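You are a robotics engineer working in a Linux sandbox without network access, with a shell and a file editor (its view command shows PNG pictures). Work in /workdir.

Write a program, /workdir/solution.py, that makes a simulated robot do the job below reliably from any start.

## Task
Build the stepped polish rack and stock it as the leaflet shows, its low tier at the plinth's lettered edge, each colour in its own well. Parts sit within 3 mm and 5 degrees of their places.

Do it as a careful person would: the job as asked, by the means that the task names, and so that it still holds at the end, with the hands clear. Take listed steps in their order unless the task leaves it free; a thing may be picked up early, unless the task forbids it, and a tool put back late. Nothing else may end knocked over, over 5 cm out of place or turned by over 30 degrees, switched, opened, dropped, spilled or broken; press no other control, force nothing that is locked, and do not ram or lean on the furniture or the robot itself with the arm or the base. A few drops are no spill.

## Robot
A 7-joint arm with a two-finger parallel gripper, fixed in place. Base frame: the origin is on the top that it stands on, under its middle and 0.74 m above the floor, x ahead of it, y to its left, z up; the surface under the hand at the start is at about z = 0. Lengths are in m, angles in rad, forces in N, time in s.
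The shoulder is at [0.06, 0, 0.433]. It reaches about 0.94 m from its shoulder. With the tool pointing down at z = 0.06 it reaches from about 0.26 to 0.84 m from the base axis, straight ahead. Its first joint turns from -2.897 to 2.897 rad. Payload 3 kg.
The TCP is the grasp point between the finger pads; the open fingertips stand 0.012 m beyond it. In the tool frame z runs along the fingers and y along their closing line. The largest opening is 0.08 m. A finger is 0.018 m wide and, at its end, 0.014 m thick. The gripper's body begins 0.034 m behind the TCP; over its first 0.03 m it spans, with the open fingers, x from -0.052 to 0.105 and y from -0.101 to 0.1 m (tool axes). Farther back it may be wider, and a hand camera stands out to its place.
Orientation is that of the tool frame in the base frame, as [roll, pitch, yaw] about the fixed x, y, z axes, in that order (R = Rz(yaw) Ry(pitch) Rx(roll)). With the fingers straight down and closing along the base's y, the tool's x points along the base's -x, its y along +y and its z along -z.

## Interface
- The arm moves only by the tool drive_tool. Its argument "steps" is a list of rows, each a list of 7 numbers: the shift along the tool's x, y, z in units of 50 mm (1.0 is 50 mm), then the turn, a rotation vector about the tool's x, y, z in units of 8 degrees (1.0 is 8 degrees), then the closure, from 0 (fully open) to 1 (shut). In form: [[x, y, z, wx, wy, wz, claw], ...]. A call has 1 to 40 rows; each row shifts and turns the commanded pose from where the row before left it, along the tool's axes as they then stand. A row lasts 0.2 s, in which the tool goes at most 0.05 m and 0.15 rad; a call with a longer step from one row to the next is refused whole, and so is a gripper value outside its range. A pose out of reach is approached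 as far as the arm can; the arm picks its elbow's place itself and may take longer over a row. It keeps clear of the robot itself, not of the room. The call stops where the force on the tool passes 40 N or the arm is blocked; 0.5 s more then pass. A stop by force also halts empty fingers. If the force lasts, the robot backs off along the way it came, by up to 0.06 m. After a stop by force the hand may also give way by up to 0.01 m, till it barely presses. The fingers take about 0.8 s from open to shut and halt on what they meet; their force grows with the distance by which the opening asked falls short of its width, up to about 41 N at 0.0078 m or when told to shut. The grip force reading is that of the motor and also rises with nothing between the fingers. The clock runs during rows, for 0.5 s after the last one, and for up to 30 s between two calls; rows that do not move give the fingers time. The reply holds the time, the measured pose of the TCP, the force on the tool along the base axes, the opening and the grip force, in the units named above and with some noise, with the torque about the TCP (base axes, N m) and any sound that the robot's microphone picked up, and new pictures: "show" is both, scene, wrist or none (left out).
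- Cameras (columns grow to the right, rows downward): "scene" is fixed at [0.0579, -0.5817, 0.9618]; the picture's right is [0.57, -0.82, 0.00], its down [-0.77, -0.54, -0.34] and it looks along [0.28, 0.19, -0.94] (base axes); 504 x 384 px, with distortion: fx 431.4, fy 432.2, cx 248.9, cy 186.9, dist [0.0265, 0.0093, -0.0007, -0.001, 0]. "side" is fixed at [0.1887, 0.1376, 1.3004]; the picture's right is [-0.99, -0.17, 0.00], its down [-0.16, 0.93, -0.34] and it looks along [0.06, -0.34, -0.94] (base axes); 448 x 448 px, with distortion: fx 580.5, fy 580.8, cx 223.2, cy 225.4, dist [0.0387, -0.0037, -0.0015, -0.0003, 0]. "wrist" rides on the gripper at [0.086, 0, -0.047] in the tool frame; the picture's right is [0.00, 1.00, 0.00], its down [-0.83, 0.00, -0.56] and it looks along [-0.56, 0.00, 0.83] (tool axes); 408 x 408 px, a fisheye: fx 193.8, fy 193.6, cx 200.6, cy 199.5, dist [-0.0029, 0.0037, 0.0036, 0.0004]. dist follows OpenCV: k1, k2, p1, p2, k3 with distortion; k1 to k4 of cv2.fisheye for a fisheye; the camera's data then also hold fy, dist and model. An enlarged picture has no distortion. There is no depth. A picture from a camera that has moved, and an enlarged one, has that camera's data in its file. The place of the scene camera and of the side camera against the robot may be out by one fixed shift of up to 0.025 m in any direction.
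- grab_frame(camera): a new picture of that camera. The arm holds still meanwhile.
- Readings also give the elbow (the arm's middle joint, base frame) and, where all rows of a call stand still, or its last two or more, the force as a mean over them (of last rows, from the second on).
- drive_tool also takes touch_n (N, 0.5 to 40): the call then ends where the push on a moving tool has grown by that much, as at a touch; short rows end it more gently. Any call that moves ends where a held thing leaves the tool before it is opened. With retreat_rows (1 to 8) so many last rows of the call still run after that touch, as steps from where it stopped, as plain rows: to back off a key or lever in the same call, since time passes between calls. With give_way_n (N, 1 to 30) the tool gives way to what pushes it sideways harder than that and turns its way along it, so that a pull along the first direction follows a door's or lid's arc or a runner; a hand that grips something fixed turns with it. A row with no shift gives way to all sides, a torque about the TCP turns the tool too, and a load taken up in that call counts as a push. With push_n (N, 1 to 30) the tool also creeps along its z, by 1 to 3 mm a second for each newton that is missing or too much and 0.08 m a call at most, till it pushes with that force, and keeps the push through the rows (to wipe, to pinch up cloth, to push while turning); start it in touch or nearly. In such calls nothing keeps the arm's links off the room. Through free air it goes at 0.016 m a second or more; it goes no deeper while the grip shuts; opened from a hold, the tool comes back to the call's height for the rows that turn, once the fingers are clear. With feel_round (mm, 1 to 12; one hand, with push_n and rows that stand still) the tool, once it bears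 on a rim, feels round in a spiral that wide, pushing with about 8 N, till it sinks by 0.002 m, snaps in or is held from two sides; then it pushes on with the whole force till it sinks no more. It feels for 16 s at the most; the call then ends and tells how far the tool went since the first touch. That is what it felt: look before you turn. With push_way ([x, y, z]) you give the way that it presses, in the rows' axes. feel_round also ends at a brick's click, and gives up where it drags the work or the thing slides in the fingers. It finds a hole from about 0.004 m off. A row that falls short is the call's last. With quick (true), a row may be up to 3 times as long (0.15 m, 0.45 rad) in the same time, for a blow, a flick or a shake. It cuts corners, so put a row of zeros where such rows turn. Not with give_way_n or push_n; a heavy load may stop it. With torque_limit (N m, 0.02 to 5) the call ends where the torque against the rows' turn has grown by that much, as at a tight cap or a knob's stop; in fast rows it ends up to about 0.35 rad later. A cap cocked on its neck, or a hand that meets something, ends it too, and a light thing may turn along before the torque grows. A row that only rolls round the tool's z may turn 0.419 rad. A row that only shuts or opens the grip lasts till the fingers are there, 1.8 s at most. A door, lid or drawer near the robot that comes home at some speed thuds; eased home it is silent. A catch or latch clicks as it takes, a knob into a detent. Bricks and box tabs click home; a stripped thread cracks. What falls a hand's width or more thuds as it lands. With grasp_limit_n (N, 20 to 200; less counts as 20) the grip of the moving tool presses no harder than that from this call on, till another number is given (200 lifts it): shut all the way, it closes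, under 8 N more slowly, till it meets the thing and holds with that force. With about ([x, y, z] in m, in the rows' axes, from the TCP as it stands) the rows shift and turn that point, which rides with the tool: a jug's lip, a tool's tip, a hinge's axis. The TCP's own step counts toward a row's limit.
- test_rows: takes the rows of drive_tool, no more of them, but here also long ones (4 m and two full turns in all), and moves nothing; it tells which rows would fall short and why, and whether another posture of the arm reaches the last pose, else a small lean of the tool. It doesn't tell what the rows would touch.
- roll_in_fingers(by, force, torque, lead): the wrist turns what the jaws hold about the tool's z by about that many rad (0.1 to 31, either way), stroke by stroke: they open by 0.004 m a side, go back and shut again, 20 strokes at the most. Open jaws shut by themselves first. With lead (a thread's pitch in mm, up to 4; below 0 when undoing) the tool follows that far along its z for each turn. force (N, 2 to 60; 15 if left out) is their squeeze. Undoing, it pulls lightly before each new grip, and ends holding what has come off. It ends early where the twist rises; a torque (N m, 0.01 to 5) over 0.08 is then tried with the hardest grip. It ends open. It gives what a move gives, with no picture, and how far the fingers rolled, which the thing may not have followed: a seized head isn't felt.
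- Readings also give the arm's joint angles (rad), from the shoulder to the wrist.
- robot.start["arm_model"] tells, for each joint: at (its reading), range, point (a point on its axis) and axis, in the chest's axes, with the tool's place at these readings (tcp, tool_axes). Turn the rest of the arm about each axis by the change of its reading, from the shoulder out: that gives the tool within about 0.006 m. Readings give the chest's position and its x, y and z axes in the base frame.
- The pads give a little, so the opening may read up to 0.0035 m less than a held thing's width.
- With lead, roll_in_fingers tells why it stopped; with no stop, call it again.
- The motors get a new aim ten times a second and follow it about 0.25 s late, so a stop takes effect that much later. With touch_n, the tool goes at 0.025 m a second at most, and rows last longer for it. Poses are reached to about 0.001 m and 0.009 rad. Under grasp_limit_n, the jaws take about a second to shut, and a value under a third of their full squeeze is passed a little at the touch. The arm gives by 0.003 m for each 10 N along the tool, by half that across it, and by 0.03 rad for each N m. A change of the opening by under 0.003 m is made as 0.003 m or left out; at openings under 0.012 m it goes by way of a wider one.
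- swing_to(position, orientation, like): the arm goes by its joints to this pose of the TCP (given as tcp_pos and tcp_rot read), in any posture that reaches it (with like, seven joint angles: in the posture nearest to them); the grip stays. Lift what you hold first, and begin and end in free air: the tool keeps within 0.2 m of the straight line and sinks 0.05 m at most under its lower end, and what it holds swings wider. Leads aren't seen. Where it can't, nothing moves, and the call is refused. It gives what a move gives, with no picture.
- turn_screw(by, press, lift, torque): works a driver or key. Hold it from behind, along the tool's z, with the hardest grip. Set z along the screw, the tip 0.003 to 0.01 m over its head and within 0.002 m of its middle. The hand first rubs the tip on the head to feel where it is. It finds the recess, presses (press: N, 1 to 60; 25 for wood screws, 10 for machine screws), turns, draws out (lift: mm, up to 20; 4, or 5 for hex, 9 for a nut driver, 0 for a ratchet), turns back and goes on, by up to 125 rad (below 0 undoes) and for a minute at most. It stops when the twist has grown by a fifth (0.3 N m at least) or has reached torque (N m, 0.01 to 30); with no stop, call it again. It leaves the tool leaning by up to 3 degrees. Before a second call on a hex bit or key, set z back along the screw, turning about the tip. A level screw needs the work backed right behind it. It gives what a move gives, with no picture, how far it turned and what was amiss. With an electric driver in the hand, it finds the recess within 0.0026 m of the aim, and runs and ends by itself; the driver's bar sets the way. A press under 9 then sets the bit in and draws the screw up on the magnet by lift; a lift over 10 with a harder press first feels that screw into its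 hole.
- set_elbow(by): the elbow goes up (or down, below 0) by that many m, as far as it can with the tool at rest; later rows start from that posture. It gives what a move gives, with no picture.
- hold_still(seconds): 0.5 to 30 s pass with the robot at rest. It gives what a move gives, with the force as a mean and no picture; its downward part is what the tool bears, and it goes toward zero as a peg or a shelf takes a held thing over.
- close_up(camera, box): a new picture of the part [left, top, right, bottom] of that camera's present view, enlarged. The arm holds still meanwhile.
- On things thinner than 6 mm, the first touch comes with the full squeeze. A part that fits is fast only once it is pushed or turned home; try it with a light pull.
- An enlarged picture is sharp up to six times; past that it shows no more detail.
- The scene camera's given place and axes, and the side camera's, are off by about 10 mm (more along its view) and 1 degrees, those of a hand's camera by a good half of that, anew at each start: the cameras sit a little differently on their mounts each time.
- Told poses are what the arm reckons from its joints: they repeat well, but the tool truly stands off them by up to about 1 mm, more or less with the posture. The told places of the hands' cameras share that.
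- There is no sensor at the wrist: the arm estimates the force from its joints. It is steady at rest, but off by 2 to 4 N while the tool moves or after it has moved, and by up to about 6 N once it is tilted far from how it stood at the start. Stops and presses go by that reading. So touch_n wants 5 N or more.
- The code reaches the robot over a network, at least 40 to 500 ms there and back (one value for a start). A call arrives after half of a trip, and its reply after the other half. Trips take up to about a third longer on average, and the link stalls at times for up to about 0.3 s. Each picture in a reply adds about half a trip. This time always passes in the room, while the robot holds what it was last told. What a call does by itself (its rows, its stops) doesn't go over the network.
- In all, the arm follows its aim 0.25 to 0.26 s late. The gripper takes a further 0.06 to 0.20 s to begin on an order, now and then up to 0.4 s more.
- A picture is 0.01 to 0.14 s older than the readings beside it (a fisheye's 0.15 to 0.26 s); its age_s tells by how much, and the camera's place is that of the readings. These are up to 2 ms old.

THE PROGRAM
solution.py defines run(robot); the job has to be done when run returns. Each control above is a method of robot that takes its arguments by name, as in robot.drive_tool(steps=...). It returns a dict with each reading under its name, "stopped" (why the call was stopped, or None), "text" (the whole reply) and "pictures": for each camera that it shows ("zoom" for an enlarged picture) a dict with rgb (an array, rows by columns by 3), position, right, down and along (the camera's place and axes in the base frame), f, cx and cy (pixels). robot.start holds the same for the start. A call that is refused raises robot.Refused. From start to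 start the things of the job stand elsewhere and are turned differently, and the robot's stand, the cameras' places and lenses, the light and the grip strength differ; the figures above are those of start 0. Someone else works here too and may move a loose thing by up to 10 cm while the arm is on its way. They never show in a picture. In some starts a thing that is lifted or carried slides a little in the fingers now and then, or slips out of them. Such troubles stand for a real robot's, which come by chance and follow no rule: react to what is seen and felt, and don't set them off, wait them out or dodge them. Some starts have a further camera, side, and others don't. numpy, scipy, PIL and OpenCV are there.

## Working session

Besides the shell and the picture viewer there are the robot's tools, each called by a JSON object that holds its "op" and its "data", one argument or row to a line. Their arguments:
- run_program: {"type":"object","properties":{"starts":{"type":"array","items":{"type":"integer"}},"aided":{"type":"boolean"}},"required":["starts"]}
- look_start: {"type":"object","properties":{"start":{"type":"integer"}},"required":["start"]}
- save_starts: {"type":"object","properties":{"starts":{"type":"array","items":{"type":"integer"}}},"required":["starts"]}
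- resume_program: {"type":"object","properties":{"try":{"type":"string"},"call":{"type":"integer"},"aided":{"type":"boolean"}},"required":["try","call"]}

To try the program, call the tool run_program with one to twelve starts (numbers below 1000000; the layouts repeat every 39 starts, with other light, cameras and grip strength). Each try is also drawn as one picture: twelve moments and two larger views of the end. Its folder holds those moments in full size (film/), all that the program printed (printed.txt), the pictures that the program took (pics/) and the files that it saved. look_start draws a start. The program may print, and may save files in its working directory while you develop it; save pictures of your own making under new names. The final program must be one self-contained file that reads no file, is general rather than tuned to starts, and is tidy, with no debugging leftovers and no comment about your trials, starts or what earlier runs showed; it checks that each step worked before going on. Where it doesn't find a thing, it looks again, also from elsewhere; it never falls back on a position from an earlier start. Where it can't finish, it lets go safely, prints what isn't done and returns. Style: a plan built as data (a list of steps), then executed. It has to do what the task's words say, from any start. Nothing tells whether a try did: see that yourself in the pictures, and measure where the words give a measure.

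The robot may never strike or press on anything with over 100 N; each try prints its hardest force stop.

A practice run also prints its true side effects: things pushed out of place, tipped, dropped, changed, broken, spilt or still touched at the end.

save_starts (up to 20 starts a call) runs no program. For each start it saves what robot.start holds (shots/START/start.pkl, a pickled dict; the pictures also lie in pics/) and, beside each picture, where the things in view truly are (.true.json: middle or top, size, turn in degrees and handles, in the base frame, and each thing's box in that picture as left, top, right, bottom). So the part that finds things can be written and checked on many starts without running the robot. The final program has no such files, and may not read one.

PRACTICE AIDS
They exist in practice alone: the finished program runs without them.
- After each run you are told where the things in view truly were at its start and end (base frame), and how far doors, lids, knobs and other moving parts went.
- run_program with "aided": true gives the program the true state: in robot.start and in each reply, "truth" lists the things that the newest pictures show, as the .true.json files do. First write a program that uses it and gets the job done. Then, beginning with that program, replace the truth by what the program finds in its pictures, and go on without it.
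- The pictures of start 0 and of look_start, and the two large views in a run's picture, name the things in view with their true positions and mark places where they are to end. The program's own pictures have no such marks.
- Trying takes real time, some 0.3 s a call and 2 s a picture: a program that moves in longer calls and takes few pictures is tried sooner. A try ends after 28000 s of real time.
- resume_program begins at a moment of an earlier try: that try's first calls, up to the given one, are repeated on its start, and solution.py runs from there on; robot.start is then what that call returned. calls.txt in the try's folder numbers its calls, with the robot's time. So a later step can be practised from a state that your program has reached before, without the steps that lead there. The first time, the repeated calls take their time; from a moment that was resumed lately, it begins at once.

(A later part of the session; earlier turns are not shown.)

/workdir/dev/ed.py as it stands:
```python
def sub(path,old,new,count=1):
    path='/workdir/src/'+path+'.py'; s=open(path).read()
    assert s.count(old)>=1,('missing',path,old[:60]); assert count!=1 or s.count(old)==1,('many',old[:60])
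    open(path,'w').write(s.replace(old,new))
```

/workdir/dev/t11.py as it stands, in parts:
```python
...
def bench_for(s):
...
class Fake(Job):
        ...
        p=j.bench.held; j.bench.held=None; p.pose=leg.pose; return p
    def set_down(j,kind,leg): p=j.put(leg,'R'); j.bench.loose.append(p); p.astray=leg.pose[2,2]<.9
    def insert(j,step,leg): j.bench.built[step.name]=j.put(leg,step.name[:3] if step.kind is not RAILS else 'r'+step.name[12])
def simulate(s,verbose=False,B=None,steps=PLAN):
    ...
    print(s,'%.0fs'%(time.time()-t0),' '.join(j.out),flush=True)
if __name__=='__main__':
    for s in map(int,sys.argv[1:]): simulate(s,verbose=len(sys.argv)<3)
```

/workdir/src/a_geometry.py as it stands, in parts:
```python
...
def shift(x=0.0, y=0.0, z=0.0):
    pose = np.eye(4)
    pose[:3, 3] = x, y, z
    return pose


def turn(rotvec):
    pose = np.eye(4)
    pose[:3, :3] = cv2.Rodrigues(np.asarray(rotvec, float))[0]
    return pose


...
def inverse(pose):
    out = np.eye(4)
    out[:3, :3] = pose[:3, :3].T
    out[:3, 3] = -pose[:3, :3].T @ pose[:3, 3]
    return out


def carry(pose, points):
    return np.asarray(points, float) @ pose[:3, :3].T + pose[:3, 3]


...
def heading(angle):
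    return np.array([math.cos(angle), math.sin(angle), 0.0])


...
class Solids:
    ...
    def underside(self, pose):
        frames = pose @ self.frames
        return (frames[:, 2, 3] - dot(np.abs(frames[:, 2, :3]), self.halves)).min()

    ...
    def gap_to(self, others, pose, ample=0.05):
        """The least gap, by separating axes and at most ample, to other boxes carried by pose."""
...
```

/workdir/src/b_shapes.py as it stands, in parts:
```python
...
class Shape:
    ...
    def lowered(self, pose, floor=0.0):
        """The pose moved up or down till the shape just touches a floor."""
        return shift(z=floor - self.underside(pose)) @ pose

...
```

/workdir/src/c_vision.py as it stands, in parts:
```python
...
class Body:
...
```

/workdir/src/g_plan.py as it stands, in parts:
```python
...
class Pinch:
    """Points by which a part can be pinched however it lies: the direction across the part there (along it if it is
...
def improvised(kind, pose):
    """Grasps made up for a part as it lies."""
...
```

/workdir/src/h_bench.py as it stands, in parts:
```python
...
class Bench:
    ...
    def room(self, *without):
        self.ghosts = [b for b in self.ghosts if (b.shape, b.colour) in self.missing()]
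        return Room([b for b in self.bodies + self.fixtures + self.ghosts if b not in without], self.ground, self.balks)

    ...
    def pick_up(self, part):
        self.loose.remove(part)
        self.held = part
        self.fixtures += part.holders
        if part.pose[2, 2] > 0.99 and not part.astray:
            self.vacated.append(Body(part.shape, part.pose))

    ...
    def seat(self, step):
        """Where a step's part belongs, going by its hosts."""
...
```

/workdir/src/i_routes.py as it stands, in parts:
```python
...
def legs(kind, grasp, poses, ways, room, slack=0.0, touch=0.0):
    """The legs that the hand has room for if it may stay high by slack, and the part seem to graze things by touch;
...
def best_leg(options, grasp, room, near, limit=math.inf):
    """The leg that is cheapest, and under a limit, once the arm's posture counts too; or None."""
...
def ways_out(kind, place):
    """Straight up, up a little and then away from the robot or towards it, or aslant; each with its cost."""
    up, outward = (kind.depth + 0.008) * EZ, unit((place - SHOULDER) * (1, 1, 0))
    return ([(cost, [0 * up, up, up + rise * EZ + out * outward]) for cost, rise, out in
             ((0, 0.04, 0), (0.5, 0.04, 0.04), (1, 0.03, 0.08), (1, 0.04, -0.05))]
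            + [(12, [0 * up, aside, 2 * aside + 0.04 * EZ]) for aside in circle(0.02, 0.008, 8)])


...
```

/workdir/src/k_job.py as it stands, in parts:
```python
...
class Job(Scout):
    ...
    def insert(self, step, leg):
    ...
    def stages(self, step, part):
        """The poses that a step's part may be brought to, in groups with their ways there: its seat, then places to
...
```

```bash
cd /workdir; cat > dev/t49.py <<'E'
"""t49.py kind first count : planner coverage on made-up drops"""
from t11 import *
import t11
def setup(seed,kind):
    rng=np.random.default_rng(seed); s=int(rng.integers(39)); B=bench_for(s)
    steps=[p for p in PLAN if p.kind is kind and (kind is not BOTTLES or [b for b in B.loose if b.colour==p.colour])]; step=steps[rng.integers(len(steps))]
    for p in PLAN[:PLAN.index(step)+1]:
        c=[b for b in B.loose if (b.shape,b.colour)==p.sort]
        if not c: continue
        part=c[0] if p.kind is not TIERS else c[-1]; src=part.place; B.pick_up(part); B.held=None
        if p is not step: part.pose=B.seat(p); B.built[p.name]=part
    sh=kind.shape; things=B.room().things
    for _ in range(1000):
        u=rng.uniform(0,1)**2; c=src+(carry(B.seat(step),sh.middle)-src)*u+rng.normal(0,.04,3)
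        rests={SIDE:SIDE.falls*2+SIDE.rests,TIER:TIER.rests*4+TIER.falls,RAIL:RAIL.falls*3+RAIL.rests,BOTTLE:BOTTLE.rests[1:]}[sh]
        tilt=rng.uniform(0,30)*(rng.random()<.5)
        R=turn(heading(rng.uniform(0,7))*tilt*DEG)@turn(EZ*rng.uniform(0,7))@rests[rng.integers(len(rests))]@shift(*-sh.middle)
        pose=sh.lowered(shift(c[0],c[1])@R,rng.choice([0,.008])); g=things.gap_to(sh.body,pose); z=0
        while things.gap_to(sh.body,pose)<0 and z<.15: pose=shift(z=.0005)@pose; z+=.0005
        if tilt==0 and z==0 or tilt and 0<z<.004 or tilt==0 and z and abs(sh.underside(pose)-PLINTH_TOP)<.001: break
    B.loose.append(Body(sh,pose,step.colour,astray=True))
    return B,step,'%d L%d %s at %s z %s'%(seed,s,step.name,np.round(carry(pose,sh.middle)*1000),np.round(pose[2,:3],2))
if __name__=='__main__':
    kind=dict(s=SIDES,t=TIERS,r=RAILS,b=BOTTLES)[sys.argv[1]]
    for seed in range(int(sys.argv[2]),int(sys.argv[2])+int(sys.argv[3])):
        B,step,d=setup(seed,kind); simulate(d,True,B,[step])
E
sed -i 's/p.astray=leg.pose\[2,2\]<.9/p.astray=kind is not RAILS or leg.pose[2,2]<.9/' dev/t11.py
export OMP_NUM_THREADS=1; (timeout 550 python3 dev/t49.py s 0 20; ) > /tmp/o1 2>&1 & (timeout 550 python3 dev/t49.py t 0 20) > /tmp/o2 2>&1; wait; cat /tmp/o1 /tmp/o2
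```

```text
0 L33 right side at [ 395. -367.   24.] z [1. 0. 0.] 8s R:10.0+0.2+1.8/w69,90°/17,2/21,28 rig:11.1+3.0+0.9/w50,61°/1,12/29,29
1 L18 right side at [ 432. -110.   83.] z [-0.32 -0.36  0.88] 0s rig:0.2+1.4+0.4/w10,10°/50,42/20,28
2 L32 left side at [ 387. -158.   58.] z [0. 0. 1.] 0s lef:0.2+0.8+0.5/w10,10°/16,46/38,28
3 L31 left side at [ 382. -167.   77.] z [0. 0. 1.] 0s lef:0.0+0.1+0.1/w10,0°/29,45/39,49
4 L28 right side at [257. 438.  24.] z [1. 0. 0.] 1s rig:12.8+1.3+0.7/w50,45°/5,10/21,14
5 L26 right side at [ 325. -107.   24.] z [1. 0. 0.] 14s R:10.2+0.8+2.0/w69,90°/21,3/39,19p rig:11.1+2.9+0.8/w50,61°/1,16/28,29
6 L17 right side at [449.  18.  77.] z [0. 0. 1.] 0s rig:0.0+0.4+0.2/w10,0°/50,50/38,24
7 L36 right side at [419. -85.  24.] z [-1.  0.  0.] 2s R:11.5+5.8+1.2/w50,61°/3,17/39,41 rig:0.0+0.5+0.6/w10,0°/29,50/32,27
8 L28 left side at [212. 333.  77.] z [0. 0. 1.] 0s lef:0.0+0.3+0.1/w10,0°/28,38/45,34
9 L16 right side at [ 479. -189.   58.] z [0. 0. 1.] 0s rig:0.0+0.5+0.2/w10,0°/50,50/15,18
10 L30 right side at [149. 330.  24.] z [1. 0. 0.] 1s R:13.4+2.8+0.9/w50,53°/1,6/17,20 rig:0.6+0.2+0.1/w10,20°/23,35/20,27
11 L5 left side at [ 327. -225.   24.] z [-1.  0.  0.] 1s lef:12.4+1.8+1.7/w50,45°/4,12/19,13
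12 L23 left side at [426. -93.  24.] z [1. 0. 0.] 2s R:11.5+6.2+0.8/w50,62°/3,50/31p,26 lef:0.0+0.6+0.2/w10,0°/50,50/20p,49
13 L34 right side at [489. -96.  66.] z [0. 0. 1.] 0s rig:0.0+1.0+0.2/w10,0°/46,50/36,27
14 L5 right side at [456. -65.  37.] z [0.94 0.34 0.05] 1s rig:12.3+2.1+0.7/w50,59°/18,16/19,30
15 L36 right side at [ 333. -117.   24.] z [1. 0. 0.] 1s rig:11.5+2.5+1.1/w50,62°/3,50/20,19pp
16 L21 right side at [183. 308.  24.] z [1. 0. 0.] 2s R:11.7+0.9+0.7/w50,53°/6,33/20,27 rig:0.2+0.9+4.7/w10,10°/30,1/22p,21p
17 L28 right side at [350. 265.  24.] z [-1.  0.  0.] 17s R:11.3+1.4+1.3/w69,90°/4,4/30,28 rig:12.4+3.9+6.2/w50,45°/1,13/33,17pp
18 L34 left side at [ 341. -170.   77.] z [0. 0. 1.] 0s lef:0.0+0.1+0.1/w10,0°/35,50/39,49
19 L22 left side at [ 306. -234.   24.] z [-1.  0.  0.] 3s R:11.5+8.0+0.7/w50,62°/3,50/11pp,11pp lef:0.2+0.9+0.5/w10,10°/50,46/30,49
0 L33 middle tier at [248. -93.  43.] z [0. 1. 0.] 78s middle tier:FAIL
1 L18 middle tier at [ 304. -141.   16.] z [ 0.  0. -1.] 39s middle tier:FAIL
2 L32 low tier at [ 329. -228.   43.] z [0. 1. 0.] 22s low tier:FAIL
3 L31 low tier at [ 353. -120.   23.] z [ 0. -1.  0.] 33s low tier:FAIL
4 L28 top tier at [121. 333.  27.] z [0. 0. 1.] 0s top:0.0+1.2+0.1/w47,0°/7,21/36,36
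5 L26 top tier at [ 222. -114.   16.] z [ 0.  0. -1.] 49s top tier:FAIL
6 L17 middle tier at [302.  77.  32.] z [0. 1. 0.] 85s middle tier:FAIL
7 L36 middle tier at [322.  57.  16.] z [0. 0. 1.] 1s mid:0.0+1.3+0.5/w47,0°/15,17/16,26
8 L28 low tier at [125. 255.  27.] z [0. 0. 1.] 1s low tier:FAIL
9 L16 top tier at [ 297. -155.   23.] z [ 0. -1.  0.] 168s top tier:FAIL
10 L30 top tier at [-64. 315.  16.] z [0. 0. 1.] 1s top:4.1+1.1+5.7/w67,8°/45,23/10,10pp
11 L5 low tier at [ 312. -182.   43.] z [ 0. -1.  0.] 37s low tier:FAIL
12 L23 low tier at [323.  -8.  27.] z [0. 0. 1.] 1s low:0.4+1.4+0.4/w47,0°/18,17/13,13p
```

```bash
cd /workdir; cat > dev/t50.py <<'E'
from t49 import *
def diag(B,step,part,stage):
    kind=step.kind; j=Fake(B,True); room=B.room(*[b for b in B.loose if b.astray]); targets,ways=j.stages(step,[b for b in B.loose if b.astray][0])[stage]
    targets=[t@w for t in targets for w in kind.twins]
    G=list(improvised(kind,part.pose)); n=np.zeros(5,int); n[0]=len(G); ex=[]
    for g in G:
        tk=legs(kind,g,[part.pose],ways_out(kind,part.place),room,touch=.003)
        if not tk: continue
        n[1]+=1; pt=legs(kind,g,targets,ways,room)
        if not pt: continue
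        n[2]+=1; a=best_leg(tk,g,room,j.arm.joints); b=best_leg(pt,g,room,j.arm.joints); n[3]+=bool(a); n[4]+=bool(b)
    print('stage',stage,len(targets),'from',np.round(part.place*1000),np.round(part.pose[2,:3],1),'grasps,takes,puts,take posture,put posture',n)
if __name__=='__main__':
    B,step,d=setup(int(sys.argv[1]),TIERS); print(d); part=B.loose[-1]; S=Fake(B,True).stages(step,part); print([len(s[0]) for s in S])
    for k in (2,3): diag(B,step,part,k)
    for p in S[3][0][:6]: diag(B,step,Body(TIER,p),2)
    for p in S[2][0][:8]: diag(B,step,Body(TIER,p),1)
E
export OMP_NUM_THREADS=1; python3 dev/t50.py 5
```

```text
5 L26 top tier at [ 222. -114.   16.] z [ 0.  0. -1.]
[1, 6, 24, 18]
stage 2 24 from [ 222. -114.   16.] [ 0.  0. -1.] grasps,takes,puts,take posture,put posture [262  10   0   0   0]
stage 3 18 from [ 222. -114.   16.] [ 0.  0. -1.] grasps,takes,puts,take posture,put posture [262  10  10  10  10]
stage 2 24 from [351.  60.  16.] [ 0.  0. -1.] grasps,takes,puts,take posture,put posture [262 100  21  18  21]
stage 2 24 from [351.  60.  32.] [0. 1. 0.] grasps,takes,puts,take posture,put posture [194 182  67  66  67]
stage 2 24 from [351.  60.  32.] [ 0. -1.  0.] grasps,takes,puts,take posture,put posture [194 182  67  66  67]
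stage 2 24 from [351.  60.  16.] [ 0.  0. -1.] grasps,takes,puts,take posture,put posture [262 100  21  18  21]
stage 2 24 from [351.  60.  32.] [0. 1. 0.] grasps,takes,puts,take posture,put posture [194 182  67  66  67]
stage 2 24 from [351.  60.  32.] [ 0. -1.  0.] grasps,takes,puts,take posture,put posture [194 182  67  66  67]
stage 1 6 from [351.  60. 108.] [-1.  0.  0.] grasps,takes,puts,take posture,put posture [188 188   0   0   0]
stage 1 6 from [351.  60. 108.] [1. 0. 0.] grasps,takes,puts,take posture,put posture [188 188   0   0   0]
stage 1 6 from [351.  60. 108.] [-1.  0.  0.] grasps,takes,puts,take posture,put posture [188 188   0   0   0]
stage 1 6 from [351.  60. 108.] [1. 0. 0.] grasps,takes,puts,take posture,put posture [188 188   0   0   0]
stage 1 6 from [351.  60. 108.] [-1.  0.  0.] grasps,takes,puts,take posture,put posture [188 188   0   0   0]
stage 1 6 from [351.  60. 108.] [1. 0. 0.] grasps,takes,puts,take posture,put posture [188 188   0   0   0]
stage 1 6 from [351.  60. 108.] [-1.  0.  0.] grasps,takes,puts,take posture,put posture [188 188   0   0   0]
stage 1 6 from [351.  60. 108.] [1. 0. 0.] grasps,takes,puts,take posture,put posture [188 188   0   0   0]
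```

```bash
cd /workdir; cat > /tmp/e3.py <<'E'
import sys; sys.path.insert(0,'/workdir/dev')
from ed import sub
sub('g_plan','tip = carry(tool, (-0.009 * np.clip(pitch / 15, -1, 1), 0, 0.012))','tip = 0.012 * tool[:3, 2]')
sub('g_plan','for z in (0.0245, 0.0265)]','for z in (0.017, 0.019, 0.021)]')
sub('g_plan','Pinch([(0, STEP_RUN, 0.086)], EY','Pinch([(0, STEP_RUN, 0.085)], EY')
sub('g_plan','Pinch([(0, 0, 0.052)], EZ','Pinch([(0, 0, 0.05)], EZ')
E
python3 /tmp/e3.py
python3 - <<'E'
s=open('/workdir/dev/t49.py').read()
s=s.replace('''        u=rng.uniform(0,1)**2; c=src+(carry(B.seat(step),sh.middle)-src)*u+rng.normal(0,.04,3)
''','''        if _%25==0: u=rng.uniform(0,1)**2; c0=src+(carry(B.seat(step),sh.middle)-src)*u+rng.normal(0,.04,3); 
        c=c0+rng.normal(0,.02,3)
''').replace("tilt==0 and z==0 or tilt and 0<z<.004 or tilt==0 and z and abs(sh.underside(pose)-PLINTH_TOP)<.001","tilt==0 and z==0 or tilt and 0<z<.006 or tilt==0 and z and abs(sh.underside(pose)-PLINTH_TOP)<.001 and np.abs(carry(inverse(B.built['plinth'].pose),c)[:2]).max()<.07")
s=s.replace("TIER.rests*4+TIER.falls","TIER.rests*3+TIER.falls[:2]")
s=s.replace("        rests={","        if _%25==0: rests={").replace("        tilt=rng","        if _%25==0: rest=rests[rng.integers(len(rests))]\n        tilt=rng").replace("@rests[rng.integers(len(rests))]@","@rest@")
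open('/workdir/dev/t49.py','w').write(s)
E
export OMP_NUM_THREADS=1; (timeout 550 python3 dev/t49.py r 0 24; ) > /tmp/o1 2>&1 & (timeout 550 python3 dev/t49.py t 0 24) > /tmp/o2 2>&1; wait; cat /tmp/o1 /tmp/o2
```

```text
0 L33 rail of the middle tier at [ 428. -531.    2.] z [0. 1. 0.] 9s R:12.2+1.2+1.4/w4,90°/6,22/13pp,20pp rm:13.5+1.4+1.6/w4,61°/18,2/27pp,21ppp
1 L18 rail of the middle tier at [ 358. -435.   21.] z [0. 1. 0.] 2s rail of the middle tier:FAIL
2 L32 rail of the low tier at [ 377. -659.    2.] z [0. 1. 0.] 1s rail of the low tier:FAIL
3 L31 rail of the low tier at [ 421. -529.    2.] z [0. 1. 0.] 1s rail of the low tier:FAIL
4 L28 rail of the top tier at [442. 150.   2.] z [0. 1. 0.] 1s rail of the top tier:FAIL
5 L26 rail of the top tier at [ 428. -295.   16.] z [0.13 0.97 0.2 ] 6s rail of the top tier:FAIL
6 L17 rail of the middle tier at [ 289. -355.    2.] z [0. 1. 0.] 1s rail of the middle tier:FAIL
7 L36 rail of the middle tier at [ 389. -288.   21.] z [0. 1. 0.] 1s rail of the middle tier:FAIL
8 L28 rail of the low tier at [382.  80.   2.] z [0. 1. 0.] 1s rail of the low tier:FAIL
9 L16 rail of the top tier at [ 379. -613.    2.] z [0. 1. 0.] 5s R:12.1+2.9+0.6/w4,90°/9,26/13,17pp rt:13.5+0.5+1.6/w4,61°/11,2/33,13
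10 L30 rail of the top tier at [472. 114.  10.] z [0. 1. 0.] 6s R:12.4+1.4+0.2/w4,90°/4,26/18,18 rt:14.1+2.4+1.9/w4,53°/2,1/40,11
11 L5 rail of the low tier at [ 423. -509.   18.] z [0. 0. 1.] 2s rl:5.2+0.5+1.1/w4,5°/9,1/19,28
12 L23 rail of the low tier at [354. -75.  26.] z [-0.04  0.9   0.43] 10s rail of the low tier:FAIL
13 L34 rail of the top tier at [ 400. -337.   31.] z [-0.1  -0.09  0.99] 4s rt:11.6+2.2+0.3/w4,28°/14,15/24p,27
14 L5 rail of the top tier at [ 399. -666.   18.] z [0. 0. 1.] 1s rt:1.6+0.9+0.3/w4,5°/5,17/23p,38
15 L36 rail of the top tier at [ 280. -359.   10.] z [0. 1. 0.] 4s R:12.8+1.1+0.4/w4,90°/7,15/31,19p rt:13.5+1.0+1.3/w4,61°/11,2/13,28
16 L21 rail of the middle tier at [457. 132.  10.] z [0. 1. 0.] 12s R:11.9+0.8+0.2/w4,90°/5,30/27,27 rm:13.5+0.3+2.3/w4,61°/10,0/24,6p
17 L28 rail of the top tier at [488.  50.   2.] z [0. 1. 0.] 3s R:12.4+14.1+0.3/w4,90°/2,41/36,17 rt:14.1+2.5+3.0/w4,53°/2,1/30,20pp
18 L34 rail of the middle tier at [ 388. -430.   18.] z [0. 0. 1.] 1s rm:7.9+1.3+0.2/w4,13°/4,7/13,26
19 L22 rail of the middle tier at [ 381. -421.    2.] z [0. 1. 0.] 1s rail of the middle tier:FAIL
20 L34 rail of the low tier at [ 437. -496.   18.] z [0. 0. 1.] 2s rl:10.2+0.6+0.7/w4,12°/7,12/15,26pp
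21 L11 rail of the top tier at [ 336. -253.   10.] z [0. 1. 0.] 1s rt:13.5+3.1+0.6/w4,62°/1,2/16p,40
22 L30 rail of the middle tier at [399.  95.   2.] z [0. 1. 0.] 1s rail of the middle tier:FAIL
23 L1 rail of the top tier at [ 435. -378.    2.] z [0. 1. 0.] 5s R:12.8+2.8+0.4/w4,76°/2,14/21p,15pp rt:14.1+0.8+1.4/w4,53°/10,3/16,13pppp
0 L33 middle tier at [283. -22.  16.] z [ 0.  0. -1.] 54s middle tier:FAIL
1 L18 middle tier at [ 358. -403.   27.] z [ 0.  0. -1.] 1s middle tier:FAIL
2 L32 low tier at [366. -57.  55.] z [0.19 0.97 0.12] 9s R:4.7+1.2+6.3/w67,25°/17,1/10p,11pp low:0.6+2.2+0.3/w47,12°/3,10/21,41p
3 L31 low tier at [ 294. -144.   16.] z [0. 0. 1.] 1s low:4.0+1.8+0.7/w67,0°/10,14/28p,29pp
4 L28 top tier at [131. 303.   8.] z [ 0.  0. -1.] 62s top tier:FAIL
5 L26 top tier at [ 276. -103.   16.] z [0. 0. 1.] 1s top:4.0+1.6+0.6/w67,0°/13,23/30,25pp
6 L17 middle tier at [294. 176.  16.] z [0. 0. 1.] 1s mid:0.0+1.2+0.7/w47,0°/31,17/38,34pp
7 L36 middle tier at [ 330. -237.   27.] z [0. 0. 1.] 2s R:10.9+1.1+0.7/w47,14°/19,27/31,26p mid:0.6+1.8+0.4/w47,12°/3,18/32,29
8 L28 low tier at [134. 499.  46.] z [ 0.25 -0.09 -0.96] 13s low tier:FAIL
9 L16 top tier at [200. -66.  16.] z [0. 0. 1.] 0s top:4.6+2.2+0.2/w47,25°/3,22/36,38
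10 L30 top tier at [-62. 332.   8.] z [0. 0. 1.] 1s top:3.2+0.6+1.8/w47,25°/24,20/14,22
11 L5 low tier at [ 356. -116.   62.] z [-0.39  0.18 -0.91] 12s low tier:FAIL
12 L23 low tier at [380. -51.  35.] z [-0.16 -0.45  0.88] 1s low:1.1+2.1+0.4/w47,12°/12,24/23,19
13 L34 top tier at [ 384. -225.   43.] z [0. 1. 0.] 104s top tier:FAIL
14 L5 top tier at [ 185. -198.    8.] z [ 0.  0. -1.] 33s top tier:FAIL
15 L36 top tier at [ 224. -198.    8.] z [ 0.  0. -1.] 46s top tier:FAIL
16 L21 middle tier at [105. 371.   8.] z [0. 0. 1.] 1s mid:0.4+1.2+0.4/w47,0°/5,17/36,27
17 L28 top tier at [-51. 256.   8.] z [0. 0. 1.] 1s R:11.6+1.5+0.2/w47,29°/17,27/13,15 top:0.0+1.9+0.3/w47,0°/3,21/20,27
18 L34 middle tier at [298.  46.   8.] z [ 0.  0. -1.] 44s middle tier:FAIL
19 L22 middle tier at [ 236. -101.   33.] z [ 0.19 -0.13  0.97] 6s mid:4.1+1.1+0.5/w67,8°/17,14/24pp,24p
20 L34 low tier at [380. -61.  32.] z [0. 1. 0.] 25s low tier:FAIL
21 L11 top tier at [245.   7.   8.] z [ 0.  0. -1.] 1s top tier:FAIL
22 L30 middle tier at [-18. 364.  26.] z [-0.14 -0.17  0.98] 1s mid:0.0+1.0+1.2/w47,0°/6,17/34,17p
23 L1 top tier at [321.  48.  32.] z [0. 1. 0.] 2s R:5.0+0.9+1.3/w67,30°/9,7/19,32 top:3.2+0.5+3.0/w47,25°/20,20/29,16ppp
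```

```bash
cd /workdir && wc -l src/* && cat src/a_geometry.py src/b_shapes.py
```

```text
   115 src/a_geometry.py
   254 src/b_shapes.py
   262 src/c_vision.py
   136 src/d_finding.py
   207 src/e_arm.py
   107 src/f_control.py
   183 src/g_plan.py
   238 src/h_bench.py
   204 src/i_routes.py
   225 src/j_scout.py
   313 src/k_job.py
  2244 total
import itertools
import math
from dataclasses import dataclass, field, replace

import cv2
import numpy as np
from scipy import ndimage
from scipy.spatial.transform import Rotation

MM = 0.001
DEG = math.pi / 180
EX, EY, EZ = np.eye(3)


# ---------------------------------------------------------------- rigid poses

def shift(x=0.0, y=0.0, z=0.0):
    pose = np.eye(4)
    pose[:3, 3] = x, y, z
    return pose


def turn(rotvec):
    pose = np.eye(4)
    pose[:3, :3] = cv2.Rodrigues(np.asarray(rotvec, float))[0]
    return pose


def level(x, y, z, yaw):
    return shift(x, y, z) @ turn(EZ * yaw)


def inverse(pose):
    out = np.eye(4)
    out[:3, :3] = pose[:3, :3].T
    out[:3, 3] = -pose[:3, :3].T @ pose[:3, 3]
    return out


def carry(pose, points):
    return np.asarray(points, float) @ pose[:3, :3].T + pose[:3, 3]


def nudge(six):
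    """The small motion made of a shift and a rotation vector."""
    return shift(*six[:3]) @ turn(six[3:])


def offset(pose, other):
    """Shift and rotation vector that lead from pose to other, in the axes of pose."""
    step = inverse(pose) @ other
    return np.r_[step[:3, 3], Rotation.from_matrix(step[:3, :3]).as_rotvec()]


def gap(pose, other):
    six = offset(pose, other)
    return np.linalg.norm(six[:3]), np.linalg.norm(six[3:])


def yaw_of(pose):
    return math.atan2(pose[1, 0], pose[0, 0])


def unit(vectors):
    return vectors / (np.linalg.norm(vectors, axis=-1, keepdims=True) + 1e-12)


def dot(a, b):
    return np.sum(a * b, axis=-1)


def heading(angle):
    return np.array([math.cos(angle), math.sin(angle), 0.0])


def wrap(angle):
    return (angle + math.pi) % (2 * math.pi) - math.pi


def box(x, y, z):
    """A box given by its three ranges, as its low and its high corner."""
    return np.sort(np.array([x, y, z], float).T, axis=0)


class Solids:
    """Boxes, each with its own pose."""

    def __init__(self, groups):
        frames = [pose @ shift(*b.mean(0)) for pose, boxes in groups for b in boxes]
        self.frames = np.array(frames).reshape(-1, 4, 4)
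        self.halves = np.array([(b[1] - b[0]) / 2 for _, boxes in groups for b in boxes]).reshape(-1, 3)

    def underside(self, pose):
        frames = pose @ self.frames
        return (frames[:, 2, 3] - dot(np.abs(frames[:, 2, :3]), self.halves)).min()

    def gap_to_balls(self, balls):
        """For each row of balls, the least gap to any box."""
        local = np.einsum("mij,nkmi->nkmj", self.frames[:, :3, :3], balls[:, :, None, :3] - self.frames[:, :3, 3])
        beyond = np.abs(local) - self.halves
        gaps = np.linalg.norm(np.maximum(beyond, 0), axis=3) + np.minimum(beyond.max(3), 0)
        return (gaps - balls[:, :, None, 3]).min((1, 2), initial=1.0)

    def gap_to(self, others, pose, ample=0.05):
        """The least gap, by separating axes and at most ample, to other boxes carried by pose."""
        theirs = pose @ others.frames
        apart = theirs[None, :, :3, 3] - self.frames[:, None, :3, 3]
        beyond = np.abs(np.einsum("mij,mni->mnj", self.frames[:, :3, :3], apart)) - self.halves[:, None]
        mine, other = np.nonzero(beyond.max(2) - np.linalg.norm(others.halves, axis=1) < ample)
        a, b = self.frames[mine, :3, :3].transpose(0, 2, 1), theirs[other, :3, :3].transpose(0, 2, 1)
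        axes = unit(np.concatenate([a, b, np.cross(a[:, :, None], b[:, None]).reshape(-1, 9, 3)], 1))
        extent = (np.abs(axes @ a.transpose(0, 2, 1)) @ self.halves[mine, :, None]
                  + np.abs(axes @ b.transpose(0, 2, 1)) @ others.halves[other, :, None])[..., 0]
        gaps = np.where(dot(axes, axes) > 0.5, np.abs(dot(axes, apart[mine, other, None])) - extent, -1.0)
        return gaps.max(1).min(initial=ample)


# ---------------------------------------------------------------- the parts

class Shape:
    """A thing in its own axes: boxes that enclose it, boxes that block the view, the edges it is known by, the ways
    it usually rests, those it may lie flat after a fall, those it may lean on other things, its holder, and the
    form of it that is fitted from close by. After a fall it is sought by its clue, about which it has these settings."""

    def __init__(self, name, solids, screens=None):
        self.name = name
        self.solids = solids
        self.screens = solids if screens is None else screens
        self.body = Solids([(np.eye(4), solids)])
        self.samples = np.zeros((0, 17))
        self.patches = []
        self.rests, self.falls, self.leans, self.holder, self.close = [np.eye(4)], [], [], None, self
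        self.clue, self.settings = self, [np.eye(4)]
        self.corners = np.array([corner for solid in solids for corner in itertools.product(*solid.T)])
        self.middle = (self.corners.min(0) + self.corners.max(0)) / 2

    def underside(self, pose):
        return carry(pose, self.corners)[:, 2].min()

    def lowered(self, pose, floor=0.0):
        """The pose moved up or down till the shape just touches a floor."""
        return shift(z=floor - self.underside(pose)) @ pose

    def include(self, other, place):
        """Takes in the edges of another shape that stands at a place."""
        self.samples = np.vstack([self.samples, other.samples + np.r_[place, np.zeros(14)]])

    def patch(self, points, tone, weight):
        """Points that show this tone, or with a weight below zero, that lie beside the thing and don't."""
        self.patches += [(np.array(point, float), tone, weight / len(points)) for point in points]

    def _add(self, points, tangents, outward=0.0, bright=0.0, radius=0.0, weight=1.0, flank=0.0, tinted=0.0, arc=0.0):
        rows = np.zeros((len(points), 17))
        rows[:, 0:3], rows[:, 3:6], rows[:, 6:9], rows[:, 9:12] = points, tangents, outward, bright
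        rows[:, 12:16], rows[:, 16] = (radius, weight, flank, tinted), arc
        self.samples = np.vstack([self.samples, rows])

    def line(self, start, end, spacing=2.5 * MM, **kind):
        start, end = np.array(start, float), np.array(end, float)
        count = max(2, round(np.linalg.norm(end - start) / spacing))
        shares = (np.arange(count)[:, None] + 0.5) / count
        self._add(start + shares * (end - start), unit(end - start), **kind)

    def rectangle(self, x, y, z, brighter=0.0, spacing=2.5 * MM, weight=1.0):
        """A level rectangle that is brighter inside (1), outside (-1) or either (0)."""
        for side, sign in ((0, 1), (1, -1)):
            self.line((x[0], y[side], z), (x[1], y[side], z), spacing, bright=EY * sign * brighter, weight=weight)
            self.line((x[side], y[0], z), (x[side], y[1], z), spacing, bright=EX * sign * brighter, weight=weight)

    def ring(self, centre, radius, count, brighter=0.0, outer=False, **kind):
        """A level circle; of an outer one, only the half towards the eye shows."""
        spokes = circle(1, 0, count)
        self._add(np.array(centre) + radius * spokes, np.cross(EZ, spokes), outer * spokes, -brighter * spokes, **kind)

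    def knob(self, centre, direction, radius, count, limit, **kind):
        """The outline of something round that points in a direction; it counts unless the sight runs more than limit that way."""
        self._add([centre] * count, 0.0, direction, radius=radius, flank=limit, arc=np.linspace(-0.7, 0.7, count), **kind)

    def tube(self, start, end, radius, spacing=2.5 * MM, **kind):
        """The two outlines of a cylinder."""
        for flank in (1.0, -1.0):
            self.line(start, end, spacing, radius=radius, flank=flank, **kind)

    def bevel(self, start, end, face, other, radius, **kind):
        """An eased edge between two faces with these normals."""
        corner = np.array(face, float) + other
        self.line(start - radius * corner, end - radius * corner, outward=unit(corner), radius=radius, **kind)

    def edges(self, eye):
        """Points, tangents, brighter sides, weights and tint flags of the edges as seen from eye."""
        rows = self.samples
        centres, tangents, outward = rows[:, 0:3], rows[:, 3:6], rows[:, 6:9]
        radius, weight, flank, arc = rows[:, 12:13], rows[:, 13], rows[:, 14:15], rows[:, 16:17]
        sight, knob = unit(centres - eye), ~tangents.any(1, keepdims=True)
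        crown = unit(np.cross(sight, outward))
        tangents = np.where(knob, crown * np.cos(arc) + np.cross(sight, crown) * np.sin(arc), tangents)
        sideways = unit(np.cross(tangents, sight))
        facing = dot(sideways, outward)[:, None]
        crease = (flank == 0) & (radius > 0) & (np.abs(facing) < math.sqrt(0.5))
        normal = np.where(crease, outward, sideways * np.where(knob | (flank == 0), np.sign(facing), flank))
        away = dot(sight, outward)[:, None]
        weight = weight * np.where(crease, 0.15, np.where(knob, (away > -0.2) & (away < flank), (radius > 0) | (away <= 0)))[:, 0]
        return centres + radius * normal, tangents, rows[:, 9:12], weight, rows[:, 15] > 0


# The kit's measures. Each part has its origin in the middle of its foot, x along the rack and y towards its back.
PLINTH_X, PLINTH_Y, PLINTH_TOP = 106 * MM, 86 * MM, 19 * MM
SIDE_X, SLOT_X, SLOT_Y, SLOT_DEPTH = 85 * MM, 5.5 * MM, 75.5 * MM, 12 * MM
SIDE_HALF, STEP_RUN, STEP_TOPS = 5 * MM, 50 * MM, (34 * MM, 69 * MM, 104 * MM)
PIN_RADIUS, PIN_HEIGHT = 3 * MM, 12 * MM
TIER_X, TIER_Y, TIER_TOP = 100 * MM, 23.5 * MM, 15 * MM
LEG_X, LEG_Y, LEG_DEPTH = 70 * MM, -16 * MM, 11.5 * MM
WELL_X, WELL_Y, WELL_RADIUS, WELL_DEPTH = 47 * MM, 4 * MM, 14.6 * MM, 11 * MM
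BAR_HEIGHT, BAR_RADIUS, BEND = 34.5 * MM, 2.4 * MM, 5 * MM
BOTTLE_RADIUS, CAP_RADIUS, CAP_FOOT, CAP_TOP = 14 * MM, 7.5 * MM, 37 * MM, 68.3 * MM
TRAY_FLOOR = 8 * MM
LEAFLET_HALF, LEAFLET_LENGTH, LEAFLET_SLOPE = 0.21, 0.31, 60 * DEG
ROLLS = [turn(EX * roll * DEG) for roll in range(0, 360, 15)]


def slab(x, y, z):
    return box((-x, x), (-y, y), z)


def circle(radius, z, count):
    return np.array([radius * heading(2 * math.pi * k / count) + z * EZ for k in range(count)])


def brass_clue(along, beyond):
    """Bits of brass at these places along x, with none beside them or at the places beyond."""
    shape = Shape("clue", [slab(max(along), MM, (-MM, MM))])
    shape.patch([x * EX for x in along], "glint", 1.0)
    shape.patch([(x, y, 0) for x in along for y in (-0.011, 0.011)], "glint", -0.6)
    shape.patch([x * EX for x in beyond], "glint", -0.3)
    shape.leans = [turn(EY * slope * DEG) for slope in range(0, 78, 6)]
    return shape


def plinth_shape():
    shape = Shape("plinth", [slab(PLINTH_X, PLINTH_Y, (0, PLINTH_TOP))])
    shape.rectangle((-PLINTH_X, PLINTH_X), (-PLINTH_Y, PLINTH_Y), PLINTH_TOP, weight=0.5)
    for x in (-SIDE_X, SIDE_X):
        shape.rectangle((x - SLOT_X, x + SLOT_X), (-SLOT_Y, SLOT_Y), PLINTH_TOP, brighter=-1)
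    return shape


def pin_foot(step):
    return np.array([0, (step - 1) * STEP_RUN, STEP_TOPS[step]])


def side_shape():
    back, eased = 1.5 * STEP_RUN, 0.7 * MM
    boards = [box((-SIDE_HALF, SIDE_HALF), ((k - 1.5) * STEP_RUN, back), (0, top)) for k, top in enumerate(STEP_TOPS)]
    pins = [slab(PIN_RADIUS, PIN_RADIUS, (0, PIN_HEIGHT)) + pin_foot(k) for k in range(3)]
    shape = Shape("side", boards + pins, boards)
    corners = [(-back, 0.012, -EY)]
    for k, top in enumerate(STEP_TOPS):
        corners += [((k - 1.5) * STEP_RUN, top, EZ), ((k - 0.5) * STEP_RUN, top, -EY if k < 2 else EY)]
        shape.tube(pin_foot(k) + EZ * MM, pin_foot(k) + EZ * 10 * MM, PIN_RADIUS, spacing=1.5 * MM, tinted=1)
        nose = np.array([0, (k - 1.5) * STEP_RUN, top])
        shape.bevel(nose - 4 * MM * EX, nose + 4 * MM * EX, EZ, -EY, eased, spacing=1.5 * MM)
    corners.append((back, 0.004, EY))
    for (y0, z0, face), (y1, z1, _) in zip(corners, corners[1:]):
        for sign in (1, -1):
            start, end = np.array([[sign * SIDE_HALF, y0, z0], [sign * SIDE_HALF, y1, z1]])
            trim = 2 * MM * unit(end - start)
            shape.bevel(start + trim, end - trim, sign * EX, face, eased)
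    for sign in (1, -1):
        start, end = np.array([[sign * SIDE_HALF, y, 0] for y in (0.002 - back, back - 0.002)])
        shape.bevel(start, end, sign * EX, -EZ, eased, spacing=4 * MM, weight=0.6)
    crest = np.array([0, back, STEP_TOPS[2]])
    shape.bevel(crest - 4 * MM * EX, crest + 4 * MM * EX, EZ, EY, eased, spacing=1.5 * MM)
    shape.patch([pin_foot(k) + y * EY for k in range(3) for y in (-0.017, 0.017)], "wood", 0.4)
    shape.patch([(0, y, 0.01) for y in (-0.068, -0.05, 0.05, 0.068)], "wood", 0.3)
    shape.patch([(x, y, 0.01) for x in (-0.014, 0.014) for y in (-0.085, -0.06, 0.085)], "wood", -0.4)
    shape.falls = [shape.lowered(turn(EY * angle * DEG)) for angle in (90, -90)]
    rise = pin_foot(2) - pin_foot(1)
    pin_row = level(*pin_foot(1) + PIN_HEIGHT / 2 * EZ, math.pi / 2) @ turn(-EY * math.atan2(rise[2], rise[1]))
    shape.clue = brass_clue(np.array([-1, 0, 1]) * np.linalg.norm(rise), (-0.045, -0.018, 0.018, 0.045))
    shape.settings = [turn(EZ * end) @ roll @ inverse(pin_row) for end in (0, math.pi) for roll in ROLLS]
    shape.holder = Shape("jaws", [slab(0.01, 0.05, (0, 0.015))])
    return shape


def tier_shape():
    shape = Shape("tier", [slab(TIER_X, TIER_Y, (0, TIER_TOP))])
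    shape.rectangle((-TIER_X, TIER_X), (-TIER_Y, TIER_Y), TIER_TOP, brighter=1)
    for sign in (1, -1):
        shape.ring((sign * SIDE_X, 0, TIER_TOP), 3.5 * MM, 16, brighter=-1)
        shape.ring((sign * LEG_X, LEG_Y, TIER_TOP), 2.9 * MM, 16, brighter=-1)
    for x in (-WELL_X, 0, WELL_X):
        shape.ring((x, WELL_Y, TIER_TOP), WELL_RADIUS, 32, brighter=-1)
    shape.rectangle((-TIER_X, TIER_X), (-TIER_Y, TIER_Y), 0, spacing=4 * MM, weight=0.3)
    for x in (-SIDE_X, SIDE_X):
        shape.ring((x, 0, 0), 3.5 * MM, 16, brighter=-1, weight=0.3)
    shape.falls = [shape.lowered(turn(EX * angle * DEG)) for angle in (180, 90, -90)]
    shape.leans = [turn(EY * slope * DEG) @ roll for slope in range(0, 55, 9) for roll in ROLLS[::2]]
    shape.settings = [np.eye(4), turn(EZ * math.pi)] + [shift(z=TIER_TOP) @ turn(axis * math.pi) for axis in (EX, EY)]
    return shape


def rail_shape(tubes=1.0):
    """Seen along its plane a rail is told by its ends alone, so from close by its tubes weigh little."""
    bar = slab(LEG_X + BAR_RADIUS, BAR_RADIUS, (BAR_HEIGHT - BAR_RADIUS, BAR_HEIGHT + BAR_RADIUS))
    legs = [slab(BAR_RADIUS, BAR_RADIUS, (0, BAR_HEIGHT)) + x * EX for x in (-LEG_X, LEG_X)]
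    core = 0.9 * BAR_RADIUS
    cores = [slab(LEG_X - BEND, core, (BAR_HEIGHT - core, BAR_HEIGHT + core))]
    cores += [slab(core, core, (3 * MM, BAR_HEIGHT - BEND)) + x * EX for x in (-LEG_X, LEG_X)]
    shape = Shape("rail", [bar] + legs, cores)
    shape.tube((7 * MM - LEG_X, 0, BAR_HEIGHT), (LEG_X - 7 * MM, 0, BAR_HEIGHT), BAR_RADIUS, tinted=1, weight=tubes)
    for x in (-LEG_X, LEG_X):
        shape.tube((x, 0, 12 * MM), (x, 0, 28 * MM), BAR_RADIUS, spacing=1.5 * MM, tinted=1, weight=tubes)
        shape.tube((x, 0, 2 * MM), (x, 0, 12 * MM), BAR_RADIUS, spacing=1.5 * MM, tinted=1, weight=0.7 * tubes)
        shape.knob((x, 0, MM), -EZ, BAR_RADIUS, 8, 1.1, tinted=1)
        for angle in np.arange(5, 90, 20) * DEG:
            spoke = np.array([np.sign(x) * math.cos(angle), 0, math.sin(angle)])
            shape.knob((x - np.sign(x) * BEND, 0, BAR_HEIGHT - BEND) + BEND * spoke, spoke, BAR_RADIUS, 5, 0.2, tinted=1, weight=1.5)
    along = np.linspace(4 * MM - LEG_X, LEG_X - 4 * MM, 12)
    shape.patch([(x, 0, BAR_HEIGHT) for x in along], "brass", 1.0)
    shape.patch([(x, y, BAR_HEIGHT) for x in along[1::2] for y in (-0.009, 0.009)], "brass", -1.0)
    for reach, weight in ((-2 * MM, 0.2), (7 * MM, -0.2)):
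        shape.patch([(sign * (LEG_X + reach), 0, BAR_HEIGHT) for sign in (1, -1)], "brass", weight)
    shape.falls = [shape.lowered(turn(EX * 90 * DEG))]
    shape.clue = brass_clue(np.linspace(2 * MM - LEG_X, LEG_X - 2 * MM, 16), (-LEG_X - 0.008, LEG_X + 0.008))
    shape.settings = [roll @ shift(z=-BAR_HEIGHT) for roll in ROLLS]
    shape.holder = Shape("bushings", [slab(0.0075, 0.0075, (0, 0.012)) + x * EX for x in (-LEG_X, LEG_X)])
    for x in (-LEG_X, LEG_X):
        shape.holder.ring((x, 0, 0.0124), 2.9 * MM, 16, brighter=-1)
        shape.holder.ring((x, 0, 0.0124), 7.7 * MM, 24, weight=0.3)
    return shape


def bottle_shape():
    def boxes(x, y, shoulder):
        return [slab(x * BOTTLE_RADIUS, y * BOTTLE_RADIUS, (0, shoulder)), slab(x * CAP_RADIUS, y * CAP_RADIUS, (CAP_FOOT, CAP_TOP))]

    cores = [core for x, y in ((0.72, 0.72), (0.94, 0.4), (0.4, 0.94)) for core in boxes(x, y, 0.032)]
    shape = Shape("bottle", boxes(0.95, 0.95, CAP_FOOT), cores)
    shape.tube((0, 0, 4 * MM), (0, 0, 30 * MM), BOTTLE_RADIUS + 0.1 * MM, spacing=1.5 * MM)
    shape.tube((0, 0, CAP_FOOT + 2 * MM), (0, 0, CAP_TOP - 2 * MM), CAP_RADIUS, spacing=1.5 * MM)
    shape.ring((0, 0, CAP_TOP), 6 * MM, 24)
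    shape.ring((0, 0, CAP_FOOT), CAP_RADIUS, 32, outer=True)
    shape.ring((0, 0, 34.7 * MM), 12.5 * MM, 32, outer=True, weight=0.5)
    shape.ring((0, 0, 1.6 * MM), BOTTLE_RADIUS, 40, outer=True)
    shape.patch(np.vstack([circle(0.010, 0.01, 6), circle(0.010, 0.03, 6)]), "polish", 1.0)
    shape.patch(np.vstack([circle(0.022, 0.01, 8), circle(0.022, 0.03, 8)]), "polish", -1.0)
    shape.patch(np.vstack([circle(0.005, 0.05, 4), circle(0.005, 0.058, 4)]), "white", 0.25)
    shape.corners = np.vstack([circle(BOTTLE_RADIUS, 0, 24), circle(BOTTLE_RADIUS, 0.031, 24), circle(CAP_RADIUS, CAP_TOP, 24)])
    shape.rests.append(shape.lowered(turn(EX * 90 * DEG)))
    shape.leans = [turn(EX * roll * DEG) for roll in range(0, 181, 18)]
    return shape


def leaflet_shape():
    half, length = LEAFLET_HALF, LEAFLET_LENGTH
    shape = Shape("leaflet", [box((-half, half), (0, length), (-0.01, 0))])
    shape.line((-half, 0, 0), (half, 0, 0), 4 * MM, bright=EY)
    for sign in (1, -1):
        shape.line((sign * half, 0, 0), (sign * half, 0.6 * length, 0), 6 * MM, bright=-sign * EX)
    across = np.linspace(0.008 - half, half - 0.008, 8)
    shape.patch([(x, y, 0) for x in across for y in (0.008, 0.12)], "white", 0.4)
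    shape.patch([(x, -0.016, 0) for x in across] + [(x, 0.01, 0) for x in across[[0, -1]] * 1.12], "white", -0.4)
    shape.corners = shape.corners * (1, 1, 0)
    shape.rests = [turn(EX * LEAFLET_SLOPE)]
    return shape


PLINTH, SIDE, TIER, RAIL, BOTTLE = plinth_shape(), side_shape(), tier_shape(), rail_shape(), bottle_shape()
LEAFLET, RAIL.close = leaflet_shape(), rail_shape(0.1)
```

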